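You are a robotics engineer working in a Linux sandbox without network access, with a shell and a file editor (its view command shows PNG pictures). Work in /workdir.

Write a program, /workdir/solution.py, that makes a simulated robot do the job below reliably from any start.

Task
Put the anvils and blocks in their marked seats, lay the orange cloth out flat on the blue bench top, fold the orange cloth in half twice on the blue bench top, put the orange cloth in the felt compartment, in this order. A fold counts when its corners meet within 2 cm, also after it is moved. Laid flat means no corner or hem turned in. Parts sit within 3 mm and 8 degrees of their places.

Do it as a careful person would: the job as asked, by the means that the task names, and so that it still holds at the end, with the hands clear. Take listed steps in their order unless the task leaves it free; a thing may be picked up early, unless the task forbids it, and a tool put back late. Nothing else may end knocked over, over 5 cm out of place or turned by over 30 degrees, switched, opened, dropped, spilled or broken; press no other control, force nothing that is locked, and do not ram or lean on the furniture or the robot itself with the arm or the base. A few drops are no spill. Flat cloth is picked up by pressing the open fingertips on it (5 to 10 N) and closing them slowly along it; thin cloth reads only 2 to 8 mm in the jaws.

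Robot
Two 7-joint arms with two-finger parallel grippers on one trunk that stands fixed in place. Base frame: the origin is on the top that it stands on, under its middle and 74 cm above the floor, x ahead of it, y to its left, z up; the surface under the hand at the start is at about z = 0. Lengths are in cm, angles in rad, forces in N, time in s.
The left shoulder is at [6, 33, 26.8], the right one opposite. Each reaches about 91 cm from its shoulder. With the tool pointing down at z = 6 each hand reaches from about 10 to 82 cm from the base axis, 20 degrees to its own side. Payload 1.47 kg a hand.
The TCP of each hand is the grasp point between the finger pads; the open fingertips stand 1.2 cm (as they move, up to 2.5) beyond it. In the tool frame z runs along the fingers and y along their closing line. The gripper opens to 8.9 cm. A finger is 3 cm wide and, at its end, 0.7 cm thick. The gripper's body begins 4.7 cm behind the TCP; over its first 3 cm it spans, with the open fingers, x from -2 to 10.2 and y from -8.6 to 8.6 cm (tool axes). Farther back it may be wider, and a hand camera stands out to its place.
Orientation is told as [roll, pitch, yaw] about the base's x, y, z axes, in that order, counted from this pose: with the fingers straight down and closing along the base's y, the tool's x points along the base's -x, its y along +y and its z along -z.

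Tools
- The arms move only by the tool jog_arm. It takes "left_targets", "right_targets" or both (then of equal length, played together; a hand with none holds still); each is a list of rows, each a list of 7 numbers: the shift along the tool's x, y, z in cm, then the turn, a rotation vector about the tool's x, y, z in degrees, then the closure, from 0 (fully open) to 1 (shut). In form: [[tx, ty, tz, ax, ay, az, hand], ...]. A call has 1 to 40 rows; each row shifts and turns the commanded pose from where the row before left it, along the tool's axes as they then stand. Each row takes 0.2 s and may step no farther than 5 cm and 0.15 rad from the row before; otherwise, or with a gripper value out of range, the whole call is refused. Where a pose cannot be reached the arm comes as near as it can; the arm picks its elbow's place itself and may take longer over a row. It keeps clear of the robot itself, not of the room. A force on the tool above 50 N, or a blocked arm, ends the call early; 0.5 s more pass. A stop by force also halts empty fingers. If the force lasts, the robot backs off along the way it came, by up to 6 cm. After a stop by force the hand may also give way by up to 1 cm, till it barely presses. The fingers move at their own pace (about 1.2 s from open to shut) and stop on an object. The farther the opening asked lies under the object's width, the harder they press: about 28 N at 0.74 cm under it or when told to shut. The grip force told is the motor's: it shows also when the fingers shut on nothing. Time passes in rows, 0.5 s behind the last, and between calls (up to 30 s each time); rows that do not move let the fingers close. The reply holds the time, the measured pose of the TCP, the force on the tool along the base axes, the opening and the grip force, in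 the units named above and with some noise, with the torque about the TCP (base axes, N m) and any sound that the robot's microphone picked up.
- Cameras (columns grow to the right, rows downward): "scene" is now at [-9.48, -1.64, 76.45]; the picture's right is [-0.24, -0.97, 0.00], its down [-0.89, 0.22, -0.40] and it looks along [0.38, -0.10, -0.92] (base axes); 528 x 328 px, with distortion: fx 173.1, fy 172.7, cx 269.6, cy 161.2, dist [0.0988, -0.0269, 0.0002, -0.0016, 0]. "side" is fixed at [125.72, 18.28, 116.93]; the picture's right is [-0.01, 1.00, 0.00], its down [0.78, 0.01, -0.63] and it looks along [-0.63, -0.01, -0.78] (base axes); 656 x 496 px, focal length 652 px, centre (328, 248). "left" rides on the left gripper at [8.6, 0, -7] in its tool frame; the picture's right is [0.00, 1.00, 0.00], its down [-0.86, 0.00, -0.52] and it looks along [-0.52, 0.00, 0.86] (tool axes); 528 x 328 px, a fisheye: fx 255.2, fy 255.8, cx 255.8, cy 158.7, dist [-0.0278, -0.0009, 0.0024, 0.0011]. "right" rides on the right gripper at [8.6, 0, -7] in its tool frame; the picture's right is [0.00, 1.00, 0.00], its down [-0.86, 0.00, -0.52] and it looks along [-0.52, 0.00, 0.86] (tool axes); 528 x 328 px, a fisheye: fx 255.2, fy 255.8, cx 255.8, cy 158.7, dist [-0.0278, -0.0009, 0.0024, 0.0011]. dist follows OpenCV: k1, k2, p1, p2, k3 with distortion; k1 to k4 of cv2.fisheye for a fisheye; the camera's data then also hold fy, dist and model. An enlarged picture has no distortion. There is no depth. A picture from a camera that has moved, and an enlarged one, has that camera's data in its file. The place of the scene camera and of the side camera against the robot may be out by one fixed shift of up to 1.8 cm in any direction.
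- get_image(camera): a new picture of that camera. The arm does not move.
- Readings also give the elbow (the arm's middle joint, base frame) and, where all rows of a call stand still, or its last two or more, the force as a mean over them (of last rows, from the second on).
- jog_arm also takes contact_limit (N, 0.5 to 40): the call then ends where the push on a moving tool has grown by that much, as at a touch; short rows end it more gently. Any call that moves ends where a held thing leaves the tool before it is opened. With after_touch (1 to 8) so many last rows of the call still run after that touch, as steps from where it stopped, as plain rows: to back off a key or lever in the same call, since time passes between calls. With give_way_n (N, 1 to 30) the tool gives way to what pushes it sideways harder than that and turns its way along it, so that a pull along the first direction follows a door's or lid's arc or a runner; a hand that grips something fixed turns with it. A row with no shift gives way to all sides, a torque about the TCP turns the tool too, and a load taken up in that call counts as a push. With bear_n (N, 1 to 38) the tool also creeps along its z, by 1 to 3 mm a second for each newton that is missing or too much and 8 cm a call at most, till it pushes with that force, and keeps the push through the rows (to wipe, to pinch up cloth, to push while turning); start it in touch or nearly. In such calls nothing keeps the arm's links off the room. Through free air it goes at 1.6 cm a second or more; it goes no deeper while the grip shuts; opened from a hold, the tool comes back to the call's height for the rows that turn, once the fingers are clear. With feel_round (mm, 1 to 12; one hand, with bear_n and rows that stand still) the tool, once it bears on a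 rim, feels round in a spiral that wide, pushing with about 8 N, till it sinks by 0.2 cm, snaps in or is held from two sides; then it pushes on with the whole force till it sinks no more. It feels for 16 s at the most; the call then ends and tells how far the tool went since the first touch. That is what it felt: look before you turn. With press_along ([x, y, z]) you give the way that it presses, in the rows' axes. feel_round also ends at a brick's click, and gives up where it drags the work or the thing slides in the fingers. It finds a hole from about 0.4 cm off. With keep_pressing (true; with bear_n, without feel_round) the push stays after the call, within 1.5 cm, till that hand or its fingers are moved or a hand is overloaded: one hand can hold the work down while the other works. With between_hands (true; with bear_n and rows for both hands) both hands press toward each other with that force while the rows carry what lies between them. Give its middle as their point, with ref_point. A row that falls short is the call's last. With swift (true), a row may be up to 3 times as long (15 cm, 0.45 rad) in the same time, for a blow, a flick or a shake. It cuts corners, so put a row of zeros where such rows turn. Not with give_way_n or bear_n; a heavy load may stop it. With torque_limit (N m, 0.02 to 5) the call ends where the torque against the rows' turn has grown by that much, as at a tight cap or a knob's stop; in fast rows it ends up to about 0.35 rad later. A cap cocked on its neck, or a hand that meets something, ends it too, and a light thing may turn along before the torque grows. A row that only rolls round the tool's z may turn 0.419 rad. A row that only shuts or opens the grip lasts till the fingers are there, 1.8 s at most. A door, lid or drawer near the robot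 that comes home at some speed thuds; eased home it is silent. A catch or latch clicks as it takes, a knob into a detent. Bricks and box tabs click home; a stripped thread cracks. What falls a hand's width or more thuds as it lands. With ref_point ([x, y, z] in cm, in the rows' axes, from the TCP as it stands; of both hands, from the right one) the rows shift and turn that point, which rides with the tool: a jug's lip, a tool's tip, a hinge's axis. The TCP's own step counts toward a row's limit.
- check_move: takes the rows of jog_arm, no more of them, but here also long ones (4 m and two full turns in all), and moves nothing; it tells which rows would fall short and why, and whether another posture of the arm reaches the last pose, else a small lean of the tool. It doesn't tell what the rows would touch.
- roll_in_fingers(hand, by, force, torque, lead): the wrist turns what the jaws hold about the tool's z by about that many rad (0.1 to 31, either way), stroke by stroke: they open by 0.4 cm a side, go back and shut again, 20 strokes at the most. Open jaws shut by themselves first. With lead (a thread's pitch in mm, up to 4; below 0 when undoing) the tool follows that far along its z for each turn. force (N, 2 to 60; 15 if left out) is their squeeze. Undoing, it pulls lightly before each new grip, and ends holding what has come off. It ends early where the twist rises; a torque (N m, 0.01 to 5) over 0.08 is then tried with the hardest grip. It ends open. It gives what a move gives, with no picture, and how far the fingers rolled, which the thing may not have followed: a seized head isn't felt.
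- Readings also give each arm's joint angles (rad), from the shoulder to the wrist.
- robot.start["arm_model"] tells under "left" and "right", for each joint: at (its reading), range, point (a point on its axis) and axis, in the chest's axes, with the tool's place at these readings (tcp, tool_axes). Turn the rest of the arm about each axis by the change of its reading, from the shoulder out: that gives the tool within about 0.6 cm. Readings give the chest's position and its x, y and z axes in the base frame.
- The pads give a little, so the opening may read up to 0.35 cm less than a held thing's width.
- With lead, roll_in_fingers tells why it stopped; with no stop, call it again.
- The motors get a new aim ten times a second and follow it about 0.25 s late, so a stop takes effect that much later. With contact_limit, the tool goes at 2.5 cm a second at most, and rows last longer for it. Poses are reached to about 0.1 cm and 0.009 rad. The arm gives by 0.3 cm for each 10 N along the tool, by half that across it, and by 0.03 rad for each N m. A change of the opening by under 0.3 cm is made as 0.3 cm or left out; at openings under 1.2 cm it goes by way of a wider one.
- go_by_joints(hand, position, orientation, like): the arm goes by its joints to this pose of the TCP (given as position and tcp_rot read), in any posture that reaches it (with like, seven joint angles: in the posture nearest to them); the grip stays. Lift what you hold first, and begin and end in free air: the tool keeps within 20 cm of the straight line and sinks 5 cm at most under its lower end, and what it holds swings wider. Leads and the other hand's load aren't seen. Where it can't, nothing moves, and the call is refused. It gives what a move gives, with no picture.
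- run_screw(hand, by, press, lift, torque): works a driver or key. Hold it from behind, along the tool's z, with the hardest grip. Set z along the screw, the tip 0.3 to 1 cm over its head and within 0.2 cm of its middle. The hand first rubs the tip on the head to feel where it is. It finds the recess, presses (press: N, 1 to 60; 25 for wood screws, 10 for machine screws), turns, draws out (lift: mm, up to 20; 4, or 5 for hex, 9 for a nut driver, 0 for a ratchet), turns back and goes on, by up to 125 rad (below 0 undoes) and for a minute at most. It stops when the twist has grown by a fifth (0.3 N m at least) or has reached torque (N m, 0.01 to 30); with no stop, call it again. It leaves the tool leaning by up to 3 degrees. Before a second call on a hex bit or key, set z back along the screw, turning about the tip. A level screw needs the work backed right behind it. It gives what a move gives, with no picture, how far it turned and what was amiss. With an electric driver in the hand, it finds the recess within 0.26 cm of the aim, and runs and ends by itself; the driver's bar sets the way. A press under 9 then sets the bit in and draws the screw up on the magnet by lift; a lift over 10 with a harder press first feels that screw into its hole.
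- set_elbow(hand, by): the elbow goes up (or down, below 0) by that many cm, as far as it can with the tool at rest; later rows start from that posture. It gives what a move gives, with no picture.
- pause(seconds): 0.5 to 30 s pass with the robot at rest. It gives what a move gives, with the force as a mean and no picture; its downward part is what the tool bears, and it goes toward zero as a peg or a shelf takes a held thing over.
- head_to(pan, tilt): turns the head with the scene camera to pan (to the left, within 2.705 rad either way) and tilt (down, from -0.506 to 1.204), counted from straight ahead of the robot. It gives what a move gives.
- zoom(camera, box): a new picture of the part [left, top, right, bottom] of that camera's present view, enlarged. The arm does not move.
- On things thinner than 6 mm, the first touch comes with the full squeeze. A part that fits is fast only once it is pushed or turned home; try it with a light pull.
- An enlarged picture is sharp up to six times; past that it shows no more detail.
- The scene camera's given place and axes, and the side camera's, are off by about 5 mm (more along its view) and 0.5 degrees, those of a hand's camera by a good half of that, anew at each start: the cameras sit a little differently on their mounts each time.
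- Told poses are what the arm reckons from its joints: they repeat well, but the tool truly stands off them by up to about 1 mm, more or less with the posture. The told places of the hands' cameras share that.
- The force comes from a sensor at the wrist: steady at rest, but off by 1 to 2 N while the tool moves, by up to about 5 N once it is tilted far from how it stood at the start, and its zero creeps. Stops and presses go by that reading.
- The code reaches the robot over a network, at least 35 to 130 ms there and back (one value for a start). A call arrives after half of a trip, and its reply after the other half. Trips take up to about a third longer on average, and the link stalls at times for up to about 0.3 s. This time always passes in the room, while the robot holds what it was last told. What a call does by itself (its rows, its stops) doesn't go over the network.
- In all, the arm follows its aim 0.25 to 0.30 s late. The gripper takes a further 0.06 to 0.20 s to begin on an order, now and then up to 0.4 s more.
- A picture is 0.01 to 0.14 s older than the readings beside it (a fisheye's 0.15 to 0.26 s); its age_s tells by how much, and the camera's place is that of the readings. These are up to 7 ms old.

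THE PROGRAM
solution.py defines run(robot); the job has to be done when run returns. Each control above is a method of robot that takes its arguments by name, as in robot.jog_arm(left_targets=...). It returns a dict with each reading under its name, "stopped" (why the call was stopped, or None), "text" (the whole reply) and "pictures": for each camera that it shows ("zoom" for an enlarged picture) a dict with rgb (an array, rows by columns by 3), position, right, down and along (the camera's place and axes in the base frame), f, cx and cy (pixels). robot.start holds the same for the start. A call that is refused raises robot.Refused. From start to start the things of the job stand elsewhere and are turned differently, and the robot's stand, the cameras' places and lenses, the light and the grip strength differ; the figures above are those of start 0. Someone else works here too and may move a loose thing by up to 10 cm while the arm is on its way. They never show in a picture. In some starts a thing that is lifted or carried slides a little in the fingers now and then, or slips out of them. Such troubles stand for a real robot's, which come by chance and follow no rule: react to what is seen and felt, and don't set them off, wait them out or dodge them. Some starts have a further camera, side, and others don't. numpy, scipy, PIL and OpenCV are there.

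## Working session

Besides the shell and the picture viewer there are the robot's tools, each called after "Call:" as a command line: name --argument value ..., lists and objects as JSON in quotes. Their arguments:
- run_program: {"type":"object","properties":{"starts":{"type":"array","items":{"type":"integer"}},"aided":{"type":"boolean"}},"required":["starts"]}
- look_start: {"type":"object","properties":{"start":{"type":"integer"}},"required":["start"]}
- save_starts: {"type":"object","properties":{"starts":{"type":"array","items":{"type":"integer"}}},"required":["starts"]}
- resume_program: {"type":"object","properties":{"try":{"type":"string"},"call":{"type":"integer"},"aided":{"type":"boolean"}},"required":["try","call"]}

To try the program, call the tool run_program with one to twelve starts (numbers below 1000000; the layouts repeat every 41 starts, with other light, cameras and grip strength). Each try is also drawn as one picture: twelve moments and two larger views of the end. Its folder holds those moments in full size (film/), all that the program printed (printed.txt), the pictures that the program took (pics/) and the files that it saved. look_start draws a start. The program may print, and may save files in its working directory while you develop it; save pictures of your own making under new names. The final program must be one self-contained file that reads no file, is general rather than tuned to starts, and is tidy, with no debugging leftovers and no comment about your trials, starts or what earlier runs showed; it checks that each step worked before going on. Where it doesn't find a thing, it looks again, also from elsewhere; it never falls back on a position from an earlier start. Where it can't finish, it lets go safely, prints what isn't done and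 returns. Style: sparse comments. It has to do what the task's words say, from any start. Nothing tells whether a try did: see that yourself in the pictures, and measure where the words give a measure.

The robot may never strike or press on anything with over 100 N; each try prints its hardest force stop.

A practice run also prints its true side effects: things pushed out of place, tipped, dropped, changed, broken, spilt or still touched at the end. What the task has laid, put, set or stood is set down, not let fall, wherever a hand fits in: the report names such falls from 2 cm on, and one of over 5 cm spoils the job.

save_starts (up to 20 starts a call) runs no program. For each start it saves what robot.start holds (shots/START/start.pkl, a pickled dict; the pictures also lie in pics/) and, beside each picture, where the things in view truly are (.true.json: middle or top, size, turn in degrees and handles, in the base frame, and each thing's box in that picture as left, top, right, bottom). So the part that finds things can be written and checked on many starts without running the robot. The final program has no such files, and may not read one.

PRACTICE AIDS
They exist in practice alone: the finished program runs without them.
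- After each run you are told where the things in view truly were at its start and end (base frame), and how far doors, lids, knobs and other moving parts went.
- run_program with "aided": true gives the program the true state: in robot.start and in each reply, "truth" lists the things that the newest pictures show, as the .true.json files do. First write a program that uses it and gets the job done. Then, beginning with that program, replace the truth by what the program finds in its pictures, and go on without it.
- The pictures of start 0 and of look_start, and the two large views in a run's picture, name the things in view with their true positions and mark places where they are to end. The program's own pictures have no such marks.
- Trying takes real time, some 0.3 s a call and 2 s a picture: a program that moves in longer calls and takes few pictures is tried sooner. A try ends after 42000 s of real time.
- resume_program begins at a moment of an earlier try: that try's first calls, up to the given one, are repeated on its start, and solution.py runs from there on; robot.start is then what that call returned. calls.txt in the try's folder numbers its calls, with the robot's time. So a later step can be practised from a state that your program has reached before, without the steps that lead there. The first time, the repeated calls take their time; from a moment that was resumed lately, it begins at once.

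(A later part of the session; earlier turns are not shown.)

```bash
cd /workdir; cat src/cloth.py src/spread.py
```

```text
CLOTH_SIDE, LAYER = 31.2, 0.11
GAPE, FINGER_IN, ON_HEM = 4.1, 1.7, 1.1
PATIENCE = 3000


def cloth_mask(view, site):
    """The cloth's pixels; against the wood of the case only its full colour tells it apart."""
    tones, pixels = unclipped(view.rgb), pixel_grid(view.size)[::2, ::2]
    ground = view.on_level(pixels, 0)
    felt = np.all([np.abs(site.case.inv()(view.on_level(pixels, z)) - FELT)[..., :2] < FELT_HALF - 0.3
                   for z in (FELT[2], CASE_TOP)], (0, 3))
    wood, near = (mask.repeat(2, 0).repeat(2, 1) for mask in
                  (hidden(CASE.placed(site.case), view.pose.p, ground, 0.8) & ~felt, site.bench.depth(ground) > -60))
    plain = is_orange(view.rgb) & near & ~wood
    hue, saturation, value = np.median(tones[:, plain], 1) if plain.sum() > 3000 else (CLOTH_HUE, 0.72, 0.9)
    full = (np.abs(tones[0] - hue) < 5) & (tones[1] > 0.86 * saturation) & (tones[2] > 0.6 * value) & near
    return ndimage.binary_opening(plain | ndimage.binary_opening(full, np.ones((7, 7))), iterations=2)


class Outline:
    """The cloth's outline on the bench, anticlockwise in even steps; its marks are where it bends."""

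    STEP = 0.25

    def __init__(self, view, pixels, z):
        points = view.on_level(pixels, z) * [1, 1, 0]
        if cv2.contourArea(np.float32(points[:, :2]), True) < 0:
            points = points[::-1]
        points = ndimage.gaussian_filter1d(points, 1.5, 0, mode="wrap")
        way = np.cumsum(norm(points - np.roll(points, 1, 0)))
        steps = np.arange(0, way[-1], self.STEP)
        self.points = np.array([np.interp(steps, way, c, period=way[-1]) for c in points.T]).T
        self.view, self.z = view, z
        self.share, self.middle = area(self.points) / CLOTH_SIDE ** 2, (self.points.min(0) + self.points.max(0)) / 2
        ahead, behind = np.roll(self.points, -8, 0) - self.points, self.points - np.roll(self.points, 8, 0)
        bend = wrap(heading(ahead.T) - heading(behind.T))
        self.marks = np.flatnonzero((bend == ndimage.maximum_filter1d(bend, 21, mode="wrap")) & (bend > 0.3))
        self.corners = max(combinations(self.marks, 4), key=lambda four: area(self.at(four)), default=(0, 1, 2, 3))
        self.sides = list(zip(self.corners, np.roll(self.corners, -1)))

    def at(self, marks):
        return self.points[np.asarray(marks) % len(self.points)]

    def depth(self, point):
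        return cv2.pointPolygonTest(np.float32(self.points[:, :2]), (float(point[0]), float(point[1])), True)

    def edges(self, mark, near=3, far=20):
        """The directions in which the outline leaves a mark, ahead and behind."""
        return unit(self.at([mark + far, mark - far]) - self.at([mark + near, mark - near]))

    def angle(self, mark, near=3, far=20):
        ahead, behind = self.edges(mark, near, far)
        return (heading(behind) - heading(ahead)) % (2 * np.pi)

    def shading(self, mark):
        """How unevenly the cloth is lit just inside a mark."""
        patch = self.at(mark) + (pixel_grid([30, 30]) * 0.1 + 0.6) @ self.edges(mark, 1, 14) + UP * self.z
        tone = np.log(blur(sample(self.view.rgb, self.view.project(patch)).mean(-1), 1.5) + 5)
        return np.hypot(*np.gradient(tone, 0.1)).mean()

    def neatness(self, mark):
        """The log odds that a mark is one of the cloth's own corners, lying flat."""
        bluntness = max(self.angle(mark, 0, 5) - 1.85, 0)
        return 1.8 - 3.8 * bluntness - 2 * abs(self.angle(mark, 2, 12) - np.pi / 2) - 4 * self.shading(mark)

    def length(self, first, last):
        return norm(self.at(last) - self.at(first))

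    def facing(self, first, last):
        return unit(np.cross(self.at(last) - self.at(first), UP))

    def stretch(self, first, last):
        return self.at(first + np.arange((last - first) % len(self.points) + 1))

    def waviness(self, first, last):
        return np.abs((self.stretch(first, last) - self.at(first)) @ self.facing(first, last)).max()

    def is_rectangle(self, long, short, tolerance):
        lengths = sorted(self.length(*side) for side in self.sides)
        return (np.abs(np.subtract(lengths, [short, short, long, long])).max() < tolerance
                and max(self.waviness(*side) for side in self.sides) < tolerance)

    def faulty_corners(self, bluntest):
        """Those corners of the best fitting square that the cloth does not fill, each with its diagonal and what is cut off."""
        yaw = np.angle(sum(np.exp(4j * heading(self.facing(*side))) for side in self.sides)) / 4
        ways, points, faults = np.array([level(yaw + k * np.pi / 2) for k in range(4)]), self.points - self.middle, []
        for pair in zip(ways, np.roll(ways, 1, 0)):
            corner, diagonal = np.percentile(points @ np.transpose(pair), 86, 0) @ pair, unit(sum(pair))
            mark = (points @ diagonal).argmax()
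            cut = (corner - points[mark]) @ diagonal
            if cut > 1.4 or self.angle(mark, 0, 8) > bluntest:
                faults.append((self.middle + corner, diagonal, cut))
        return faults

    def is_flat(self, bluntest):
        return self.share > 0.95 and self.is_rectangle(CLOTH_SIDE - 0.4, CLOTH_SIDE - 0.4, 1.4) and not self.faulty_corners(bluntest)


def upright_reach(height):
    return np.sqrt(62.5 ** 2 - height ** 2) + 7.4


def lean_to_reach(shoulder, tips, stretch=0.0):
    """How far, and which way, the fingers must lean outward to get to a place."""
    out = at_height(tips - shoulder, 0)
    return unit(out) * max(norm(out) - upright_reach(tips[2]) - stretch, 0) / 26


def hands_apart(tools, shoulders):
    balls, radii = np.array([[0, 0, -11], [0, 0, -22], [8, 0, -10]]), np.array([5.5, 5.0, 2.9])
    gaps = norm(tools["left"](balls)[:, None] - tools["right"](balls)) - radii - radii[:, None]
    forearms = [norm((np.linspace(tools[h].p, shoulders[h], 30) - tools[OTHER[h]](balls[1]))[:, :2]).min() for h in HANDS]
    return gaps.min() > 0.5 and min(forearms) > 10.5


def glide(waypoints, pace=3.4):
    """Stations along the waypoints, smoothed over the time of one swing of the hanging cloth."""
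    way = np.r_[0, np.cumsum(norm(np.diff(waypoints, axis=0) * [1, 1, 1, 28, 3]) + 1e-6)]
    steps = np.clip(np.arange(-2, way[-1] // pace + 5) * way[-1] / (way[-1] // pace + 1), 0, way[-1])
    return np.array([np.convolve(np.interp(steps, way, c), np.ones(4) / 4, "valid") for c in np.transpose(waypoints)]).T


class Hold:
    """One pinch, or two side by side, that move as one.

    A pinch is given by its mouth, where the inner finger stands, and the way from there to the outer finger.
    A station is the mouths' middle, the heading of that way, and how much each hand is still turned to its own.
    """

    def __init__(self, rig, pinches, cameras, gape, sweep=1):
        self.rig, self.hands, self.gape, self.sweep = rig, list(pinches), gape, sweep
        self.depth, self.pinching = gape + ON_HEM, self.hands
        middle, outward = np.mean(list(pinches.values()), 0)
        half = pinches[self.hands[0]][0] - middle
        line = half if len(pinches) == 2 else np.cross(UP, outward)
        self.side = np.sign(np.cross(outward, line)[2])
        self.span, self.ground = 2 * norm(half), middle[2]
        self.station = np.array([*middle, heading(line) - self.side * np.pi / 2, 1])
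        self.yaws = {h: -camera * self.side * np.pi / 2 for h, camera in zip(pinches, cameras)}
        self.skews = {h: wrap(heading(way) - self.station[3]) for h, (_, way) in pinches.items()}
        self.rise, self.descent, self.idle, self.neat, self.trusts = [], [], {}, False, {}
        self.cant, self.dip = 0.0, 0.0

    def widen(self, by):
        self.gape, self.depth = self.gape + by, self.depth + by
        self.station[:3] -= by * level(self.station[3])

    def at(self, point, z, outward=None):
        spin = 0 if outward is None else wrap(heading(outward) - self.station[3])
        return np.array([*at_height(point, z), self.station[3] + spin, 0])

    def mouth(self, hand, station):
        return station[:3] + level(station[3] + self.side * np.pi / 2) * SIDE[hand] * self.span / 2

    def tools(self, station):
        tools = {}
        for h in self.hands:
            tips, yaw = self.mouth(h, station), station[3] + station[4] * self.skews[h] + self.yaws[h]
            tools[h] = tips_at(tips, tool_axes(yaw, lean_to_reach(self.rig.shoulder[h], tips)))
        return tools

    def jaws(self, hand, width):
        """The tool at the present station with both fingertips down, the outer one lower by dip; it leans only sideways."""
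        facing = self.station[3] + self.station[4] * self.skews[hand]
        mouth, outward, sideways = self.mouth(hand, self.station), level(facing), level(facing + np.pi / 2)
        need = max((lean_to_reach(self.rig.shoulder[hand], mouth + outward * by, 0.7)
                    for by in (0, self.sweep * self.gape / 2)), key=norm)
        roll = np.clip(need @ need / (need @ sideways + 1e-9), -0.6, 0.6)
        tips = mouth + outward * self.sweep * width / 2 + UP * 1.4 * abs(roll)
        cant = self.cant - min(self.dip / (width + 0.7), 0.2)
        return tips_at(tips, tool_axes(facing + self.yaws[hand], sideways * roll + outward * cant), width)

    def hang(self, top):
        shares = [[0, 0, 0.1, 0, 0], [0.1, 0.1, 0.35, 0.1, 0.3], [0.75, 0.75, 1, 0.9, 1], [1] * 5]
        self.rise = list(self.station + (top - self.station) * shares)
        return self

    def lay(self, end, forward, drop, travel):
        """Plan to hang the cloth up, drop long, and to draw it out over travel to the end."""
        steep = min(drop - 6, travel - 11)
        self.descent = [self.at(end - forward * left, z, forward) for left, z in ((steep + 4, steep + 3), (3, 3), (0, 2.5))]
        return self.hang(self.at(end - forward * travel, drop + 4.5, forward))

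    def feasible(self, obstacles):
        rig, stations = self.rig, glide([self.station, *self.rise, *self.descent], 6)
        path = [{h: self.jaws(h, self.gape) for h in self.hands}] + [self.tools(s) for s in stations]
        for h, tool in path[0].items():
            twists = np.unwrap([rig.wrist_turn(h, tools[h]) for tools in path])
            leans = [norm(tool_lean(tools[h].R)) for tools in path]
            nearest = min(norm((tools[h].p - rig.shoulder[h])[:2]) for tools in path)
            if (np.abs(twists).max() > (2.8 if self.span > 16 else 3.45 if self.span else 2.97)
                    or leans[0] > 0.36 or max(leans) > 0.7 or nearest < 25.5):
                debug("no", h, np.abs(twists).max(), leans[0], max(leans), nearest)
                return False
            if gap(obstacles, tool(gripper_points(self.gape)) + UP * 0.8) < 0.5:
                debug("no", h, "gap")
                return False
        return len(self.hands) == 1 or all(hands_apart(tools, rig.shoulder) for tools in path)


class ClothWork:
    """Looking at the cloth, pinching it, carrying it and setting it down."""

    def __init__(self, site):
        self.site, self.rig = site, site.rig
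        self.along, self.across = site.case.R[:, 0], site.case.R[:, 1]
        self.obstacles = CASE.placed(site.case) + ROBOT_FEET
        shoulder = site.case.inv()(self.rig.shoulder["right"])
        self.middle = site.case([max(shoulder[0] + 55.5, 17) + CLOTH_SIDE / 2, shoulder[1] + 7, 0])
        self.last_seen, self.missed = self.place(6, -5), []
        self.brink = self.find_brink(self.look_from_above(self.place(0, -20), 20), -5)
        debug("brink", self.brink, site.case.inv()(self.middle))

    def place(self, along, across):
        return self.middle + along * self.along + across * self.across

    def way(self, degrees):
        return level(heading(self.along) + np.radians(degrees))

    def look_from_above(self, middle, radius):
        rig, height = self.rig, min(1.6 * radius + 6, 45)
        out = at_height(middle + (0.3 * height - 6.5) * self.across - rig.shoulder["left"], 0)
        over = at_height(rig.shoulder["left"] + unit(out) * np.clip(norm(out), 22, upright_reach(height)), height)
        aside = self.site.case([-8 if norm(middle - self.site.case.p) < 16 else 4, -19, 21])
        goals = {"left": Pose(over, tool_axes(heading(-self.across))), "right": Pose(aside, tool_axes(heading(self.way(225))))}
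        if not rig.move({h: rig.route(h, goal, 10) for h, goal in goals.items()}, FULL_OPEN, step=4.8, swing=0.14, rest=2):
            for hand in HANDS[::-1]:
                rig.travel(hand, goals[hand])
        for hand, swivel in zip(HANDS, (1.5, 0.4)):
            if abs(rig.state[hand + "_joint angles"][2]) > swivel:
                rig.repose(hand, goals[hand])
        return rig.close_up("left", at_height(middle, 0), radius)

    def find_brink(self, view, spot):
        """How far across the bench its free edge lies: at the first marked change of colour, going outward."""
        offsets = np.arange(-17, -40, -0.05)
        strip = self.place(spot + np.arange(-7, 12, 0.5)[:, None], offsets[:, None, None])
        pixels = view.project(strip)
        clear = view.inside(pixels) & (sample(blur(cloth_mask(view, self.site), 2), pixels) < 0.01)
        clear &= ~hidden(view.fingers, view.pose.p, strip, 0.4)
        tones = np.log(sample(blur(view.rgb, 1), pixels) + 10)
        steps = np.where(clear[4:] & clear[:-4], norm(tones[4:] - tones[:-4]), 0)
        steps = np.percentile(ndimage.gaussian_filter1d(steps, 3, 0), 60, 1)
        marked = (steps == ndimage.maximum_filter1d(steps, 21)) & (steps > np.clip(0.3 * steps.max(), 0.035, 0.055))
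        if not marked.any():
            raise Trouble("the bench's edge was not found")
        debug("steps", steps[marked].round(3), np.median(steps))
        return offsets[marked.argmax() + 2]

    def look(self, radius=25, z=0.2, wary=False):
        """The cloth's whole outline, looked for first where it was left."""
        spots, partial = [self.last_seen, self.place(12, -8), self.site.case(FELT), self.place(5, 18), self.place(28, 5)], None
        for attempt in range(10):
            if not spots:
                break
            view = self.look_from_above(spots.pop(0), radius)
            snagged = [h for h in HANDS if wary and self.cloth_at_fingers(h) > (0.25 if attempt < 2 else 0.07)]
            if snagged:
                self.shed(snagged[0])
                spots.insert(0, self.last_seen)
                continue
            found = blobs(cloth_mask(view, self.site))
            outline = found and Outline(view, found[0], z)
            if outline and outline.share > 0.04:
                debug("look", dict(keep=1, view=view, outline=outline.points, case=self.site.case, z=z), outline.share * 973.44, np.array([(outline.length(*s), outline.waviness(*s), outline.angle(s[0], 0, 8)) for s in outline.sides]).T.round(1).tolist(), cloth_truth(self))
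                self.last_seen, partial = outline.middle, outline
                if in_sight(view, outline.points + UP * z, 4).mean() > 0.995:
                    return outline
                spots.insert(0, outline.middle)
< truncated lines 272-337 >
            hold.widen(wider)
        rig.stroke(dict.fromkeys(hands, np.outer([0.4, 1.0, 1.7], UP)), [0] * 3)
        hold.station[2] += 1.2
        debug("pinched", [rig.width(h) for h in hands], [round(float(norm(tool_lean(rig.pose(h).R))), 2) for h in hands])
        empty = [mouths[h] for h in hands if rig.width(h) < 1.1 * LAYER]
        self.missed = empty and missed + empty
        if empty:
            self.land(hold, 0)
            self.unpinch(hold, hold.gape)
            raise Trouble("the fingers did not catch the cloth")

    def unpinch(self, hold, width):
        """Open under a push, which draws the pinched ridge flat again."""
        self.knead(hold, np.r_[0, np.linspace(1.2, width, 6), [width] * 5], 8, [0] * 9 + [0.6, 2, 4])

    def holds(self, hand):
        return self.rig.opening[hand] == 0 and self.rig.width(hand) > 0.6 * LAYER

    def follow(self, hold, stations, **options):
        path = [hold.tools(s) for s in stations]
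        arrived = self.rig.move({h: [tools[h] for tools in path] for h in hold.hands}, step=4.9, swing=0.145, **options)
        hold.station = stations[-1 if arrived else np.argmin([norm(tools["left"].p - self.rig.pose("left").p) for tools in path])]
        return arrived

    def carry(self, hold, waypoints, pace=3.4, **options):
        if not self.follow(hold, glide([hold.station, *waypoints], pace), **options) or not all(map(self.holds, hold.hands)):
            debug("lost", hold.station, [self.rig.width(h) for h in hold.hands])
            self.put_down(hold)
            raise Trouble("the cloth did not stay in the fingers")
        debug("peek", self, hold.station[:3], [self.rig.width(h) for h in hold.hands])

    def put_down(self, hold):
        """Lower what is still held onto the free part of the bench."""
        if any(map(self.holds, hold.hands)):
            spot, height = hold.station[:3], hold.station[2]
            if height > 13 or any(gap(self.obstacles, tool(gripper_points(6))) < 1
                                  for tool in hold.tools(hold.at(spot, 1.5)).values()):
                spot = self.place(0, 10)
            self.follow(hold, glide([hold.station, hold.at(spot, min(height, 12)), hold.at(spot, 1.5)]))
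        self.last_seen = hold.station[:3]

    def land(self, hold, back=0.6):
        """Set the pinches down a little backward, so that the edge before them lies outward, and harder on the inner fingers."""
        hold.cant = 0.008
        way = UP * (hold.station[2] - hold.ground) + back * level(hold.station[3])
        hold.station = hold.station - np.r_[way, 0, 0]
        self.touch_down(hold, 0, {h: [hold.jaws(h, 0).shifted(way * s - UP * 0.03) for s in (0.75, 0.45, 0.2, 0)]
                                  for h in hold.pinching})

    def cloth_at_fingers(self, hand):
        """How much cloth shows just below a finger of the raised, open hand."""
        view, tool = self.rig.picture(hand), self.rig.pose(hand)
        below = view.project(tool([[0, side * FULL_OPEN / 2, 4] for side in (1, -1)]))
        mask = cloth_mask(view, self.site)
        share = max(mask[norm(pixel_grid(view.size) - pixel) < 22].mean() for pixel in below)
        debug("snag", hand, share)
        return share

    def shed(self, hand):
        """Free an open hand of the cloth that clings to it: draw the cloth out, pin it with the other hand and lift."""
        debug("ACT", "shed")
        rig, other, forward = self.rig, OTHER[hand], SIDE[hand] * self.across
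        low = {h: Pose(self.place(-3, 2.5 + 6.2 * SIDE[h]) + 3.8 * UP, tool_axes(heading(-SIDE[h] * self.across))) for h in HANDS}
        rig.park(other)
        rig.move({hand: rig.route(hand, low[hand].shifted(22 * (UP - forward)), 32) + [low[hand]]}, 3, step=3)
        rig.travel(other, low[other].shifted(UP), 4)
        rig.move({other: low[other].shifted(-2 * UP)}, step=0.5, contact_limit=12)
        debug("peek", self, low[hand].p, rig.force(other))
        rig.move({hand: low[hand].shifted(16 * UP + 6 * forward)}, step=1.5)
        debug("peek", self, low[hand].p, rig.force(other))
        rig.move({other: low[other].shifted(8 * UP)})
        self.last_seen = self.place(-3, 2.5)

    def let_go(self):
        """Open the shut hands and draw them back; one that is pitched over rises as its lower finger comes down."""
        widths, back = np.array([1.5, 3, 4.5, 6, 6, 6, 6, 6]), np.array([0, 0, 0, 0, 0, 0, 1, 3])
        axes = {h: self.rig.pose(h).R for h in HANDS if self.rig.opening[h] == 0}
        if axes:
            self.rig.stroke({h: np.outer(widths * (0.02 + abs(R[2, 1]) / 2), UP) - np.outer(back, R[:, 2])
                             for h, R in axes.items()}, list(widths))


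class Spreading(ClothWork):
    """Opens the cloth out by hanging it up and drawing it out on the bench, again and again."""

    def __init__(self, site):
        super().__init__(site)
        self.trail, self.held, self.steps_done = None, [], 0
        self.deadline = self.rig.state["time"] + PATIENCE

    def trust(self, outline, mark):
        """How likely a mark is at one of the cloth's own corners; the one that hung lowest always is."""
        odds = outline.neatness(mark) - 0.5
        if self.trail is not None:
            odds += 2.5 * np.exp(((outline.at(mark) - outline.points) @ self.trail).min() / 4)
        former = [0.75 * trust for place, trust in self.held
                  if mark == min(outline.marks, key=lambda m: norm(outline.at(m) - place))]
        return max([1 / (1 + np.exp(-odds))] + former)

    def was_held(self, outline, marks):
        return len(self.held) == 2 and all(norm(outline.at(marks) - place).min() < 7 for place, _ in self.held)

    def single_holds(self, outline, marks):
        """Pinches for the left hand: at those of the marks that look most like corners, else anywhere on the cloth."""
        spots = []
        for trust, mark in sorted(((self.trust(outline, m), m) for m in marks), reverse=True):
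            inward = unit(outline.edges(mark).sum(0))
            spots.append((trust, outline.at(mark) + inward * 5.8, -inward))
        inner = [p for p in Plan(outline.middle, 15, 2.5).points.reshape(-1, 3) if outline.depth(p) > 2]
        for point in sorted(inner, key=outline.depth, reverse=True):
            spots += [(0, at_height(point, z), way) for z in (0, FELT[2]) for way in (self.along, self.across)]
        for (trust, mouth, outward), camera in product(spots, (1, -1)):
            if outline.depth(mouth) > 1:
                hold = Hold(self.rig, {"left": (mouth, outward)}, [camera], GAPE)
                hold.trusts = {"left": trust}
                debug("note", hold, "D", trust, self.site.case.inv()(mouth))
                yield hold.lay(self.place(15, 16), self.way(48), 36, 43)

    def corner_pinch(self, outline, mark, leaving, chord, sense, depth):
        """The pinch next to a mark on the edge that leaves it."""
        along = level(heading(chord) + np.clip(wrap(heading(leaving) - heading(chord)), -0.6, 0.6))
        inward, depth = np.cross(UP, along) * sense, depth + 1.2 * min(self.misses(outline.at(mark), 9), 3)
        for shift in np.arange(FINGER_IN - 0.2, 7, 0.5):
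            mouth = outline.at(mark) + along * shift + inward * depth
            if outline.depth(mouth) > 0.4:
                break
        return mouth, -inward

    def edge_holds(self, outline, first, last, gape):
        """The ways to take the outline's stretch between two marks by its ends."""
        chord = outline.at(last) - outline.at(first)
        pinches = [self.corner_pinch(outline, first, outline.edges(first)[0], chord, 1, gape + ON_HEM),
                   self.corner_pinch(outline, last, outline.edges(last)[1], -chord, -1, gape + ON_HEM)]
        for order, cameras in product((1, -1), ((1, 1), (-1, 1), (1, -1))):
            hold = Hold(self.rig, dict(zip(HANDS, pinches[::order])), cameras, gape)
            hold.trusts = {h: self.trust(outline, mark) for h, mark in zip(HANDS, (first, last)[::order])}
            yield hold

    def over_brink(self, hold, outward, drop, end):
        """Plan to hang the cloth beside the bench and to draw it up over the edge, which wipes its lower hem straight."""
        hold.descent = [hold.at(self.place(0, self.brink + by), z, outward)
                        for by, z in ((-5, drop), (-5, drop - 8), (4, 0.7 * drop - 5))] + end
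        return hold.hang(hold.at(self.place(0, self.brink - 2), drop + 4, outward))

    def on_bench(self, hold):
        forward, overhang = -hold.side * self.across, max(hold.span + 2 * FINGER_IN - CLOTH_SIDE, 0)
        drop = np.hypot(CLOTH_SIDE - hold.depth, CLOTH_SIDE - hold.span)
        return hold.lay(self.place(overhang / 2, 1) + 14 * forward, forward, drop, 35)

    def rough_holds(self, outline, gape):
        """Two-handed holds on a cloth that is still doubled, those first that are most likely on one hem."""
        trust, edges = {m: self.trust(outline, m) for m in outline.marks}, []
        for a, b in product(outline.marks, repeat=2):
            length, way = outline.length(a, b), len(outline.stretch(a, b)) * outline.STEP
            if 17 < length < CLOTH_SIDE + 2 and way < min(1.5 * length, CLOTH_SIDE + 9) and max(trust[a], trust[b]) > 0.4:
                whole = np.exp(-((CLOTH_SIDE - length) / 7) ** 2 - outline.waviness(a, b) / 3)
                if not self.was_held(outline, (a, b)):
                    edges.append((trust[a] + trust[b] + max(trust[a], trust[b]) + 1.2 * whole, a, b))
        for merit, a, b in sorted(edges, reverse=True):
            if merit > max(edges)[0] - 0.9:
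                for hold in self.edge_holds(outline, a, b, gape):
                    hold.neat = min(outline.neatness(a), outline.neatness(b)) > 0.3 and outline.length(a, b) > CLOTH_SIDE - 2.5
                    edge = hold.neat and hold.side < 0
                    debug("note", hold, "R" + "-+"[int(hold.side < 0)] + "e" * int(edge), merit, hold.trusts, self.site.case.inv()(outline.at([a, b]))[:, :2].ravel(), hold.span, max(edges)[0])
                    yield self.ironed(hold) if edge else self.on_bench(hold)

    def ironed(self, hold):
        outward = -hold.side * self.across
        return self.over_brink(hold, outward, CLOTH_SIDE - hold.depth,
                               [hold.at(self.place(0, v), z, outward) for v, z in ((5, 4), (12, 2.5))])

    def hem_holds(self, outline, tries):
        """Holds on a hem of a cloth that lies nearly open. Taking the hem next to the case turns it a quarter round each time."""
        options = []
        for side in outline.sides:
            neatness = min(outline.neatness(side[0]), outline.neatness(side[1]), 1)
            merit = neatness - 0.6 * max(abs(outline.length(*side) - CLOTH_SIDE) - 1.4, 0) - 0.8 * outline.facing(*side) @ self.along
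            for hold in self.edge_holds(outline, *side, GAPE):
                hold.neat = True
                options.append((max(merit, -1) + 0.01 * merit - (0.3 * hold.side + 0.9 * self.was_held(outline, side)) * tries, hold))
        for merit, hold in sorted(options, key=lambda option: -option[0]):
            if hold.side < 0:
                debug("note", hold, "He", merit, np.degrees(hold.station[3] - heading(self.along)), hold.span)
                yield self.ironed(hold)
            debug("note", hold, "H" + "-+"[int(hold.side < 0)], merit, np.degrees(hold.station[3] - heading(self.along)), hold.span)
            yield self.on_bench(hold)

    def tighten(self, hold):
        """Draw the hands apart until the cloth is taut between them or a whole hem long."""
        rig, full = self.rig, CLOTH_SIDE - 2 * FINGER_IN
        if len(hold.pinching) == 2 and hold.span < full - 0.6:
            hold.span = full
            taut = not self.follow(hold, [hold.station], contact_limit=3.5)
            tips = [rig.pose(h)([0, 0, tip_reach(0)]) for h in HANDS]
            hold.span = norm(tips[0] - tips[1]) - 0.5 * taut
            debug("tightened", taut, hold.span, {h: (rig.force(h), rig.width(h)) for h in HANDS})

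    def lay_out(self, hold):
        debug("ACT", *hold.note)
        self.pinch(hold)
        self.trail, self.held = None, []
        single = max(self.rig.width(h) for h in hold.hands) < 2.5 * LAYER
        self.carry(hold, hold.rise[:-1])
        self.tighten(hold)
        self.carry(hold, hold.rise[-1:] + hold.descent)
        if hold.neat or single and len(hold.hands) == 2:
            self.land(hold)
            self.unpinch(hold, hold.gape + 1)
        else:
            self.follow(hold, glide([hold.station, hold.at(hold.station[:3] - 0.6 * level(hold.station[3]), 1.3)]))
            self.let_go()
        self.trail = unit(at_height(hold.rise[-1] - hold.station, 0))
        self.held = [(hold.mouth(h, hold.station) - 3 * self.trail, trust) for h, trust in hold.trusts.items()]
        self.last_seen = hold.station[:3] + (12 if len(hold.hands) == 1 else 9) * self.trail

    def spread(self, usable):
        """Lay the cloth out until it is flat and usable gives a hold on it.

        Layers that keep clinging together are parted by narrower pinches, then by one far from the edges.
        """
        doubled, opened, stuck, smoothed = 0, 0, 0, False
        while self.rig.state["time"] < self.deadline:
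            outline, bluntest = self.look(wary=True), np.pi if smoothed else 2.1
            hold = outline.is_flat(bluntest) and usable(outline)
            if hold:
                return hold
            faults = outline.faulty_corners(bluntest)
            smoothed = outline.share > 0.92 and 0 < len(faults) < 3 and max(cut for *_, cut in faults) < 3.5 and not smoothed
            if not smoothed:
                stuck = stuck % 6 + 1 if outline.share < 0.52 else 0
                if outline.share > 0.76:
                    opened += 1
                    hold = opened <= 6 and self.first_feasible(self.hem_holds(outline, opened))
                elif (outline.share > 0.3 or self.held) and stuck < 6:
                    doubled += 1
                    hold = doubled <= 5 and self.first_feasible(self.rough_holds(outline, 4.0 if stuck < 4 else 3.2))
                if not hold:
                    doubled, opened, hold = 0, 0, self.first_feasible(self.single_holds(outline, outline.marks if stuck < 6 else []))
                if not hold:
                    raise Trouble("the cloth is out of reach")
            try:
                if hold:
                    self.lay_out(hold)
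                else:
                    for corner, outward, cut in faults:
                        self.pat("left", corner - 1.2 * outward, outward, np.clip(2 * cut + 0.5, 3, 6))
            except (Trouble, self.rig.robot.Refused) as trouble:
                self.recover(trouble)
        raise Trouble("the cloth would not lie as it should")

    def recover(self, trouble):
        print(f"{trouble}; trying again")
        debug("TROUBLE", str(trouble))
        self.let_go()
```

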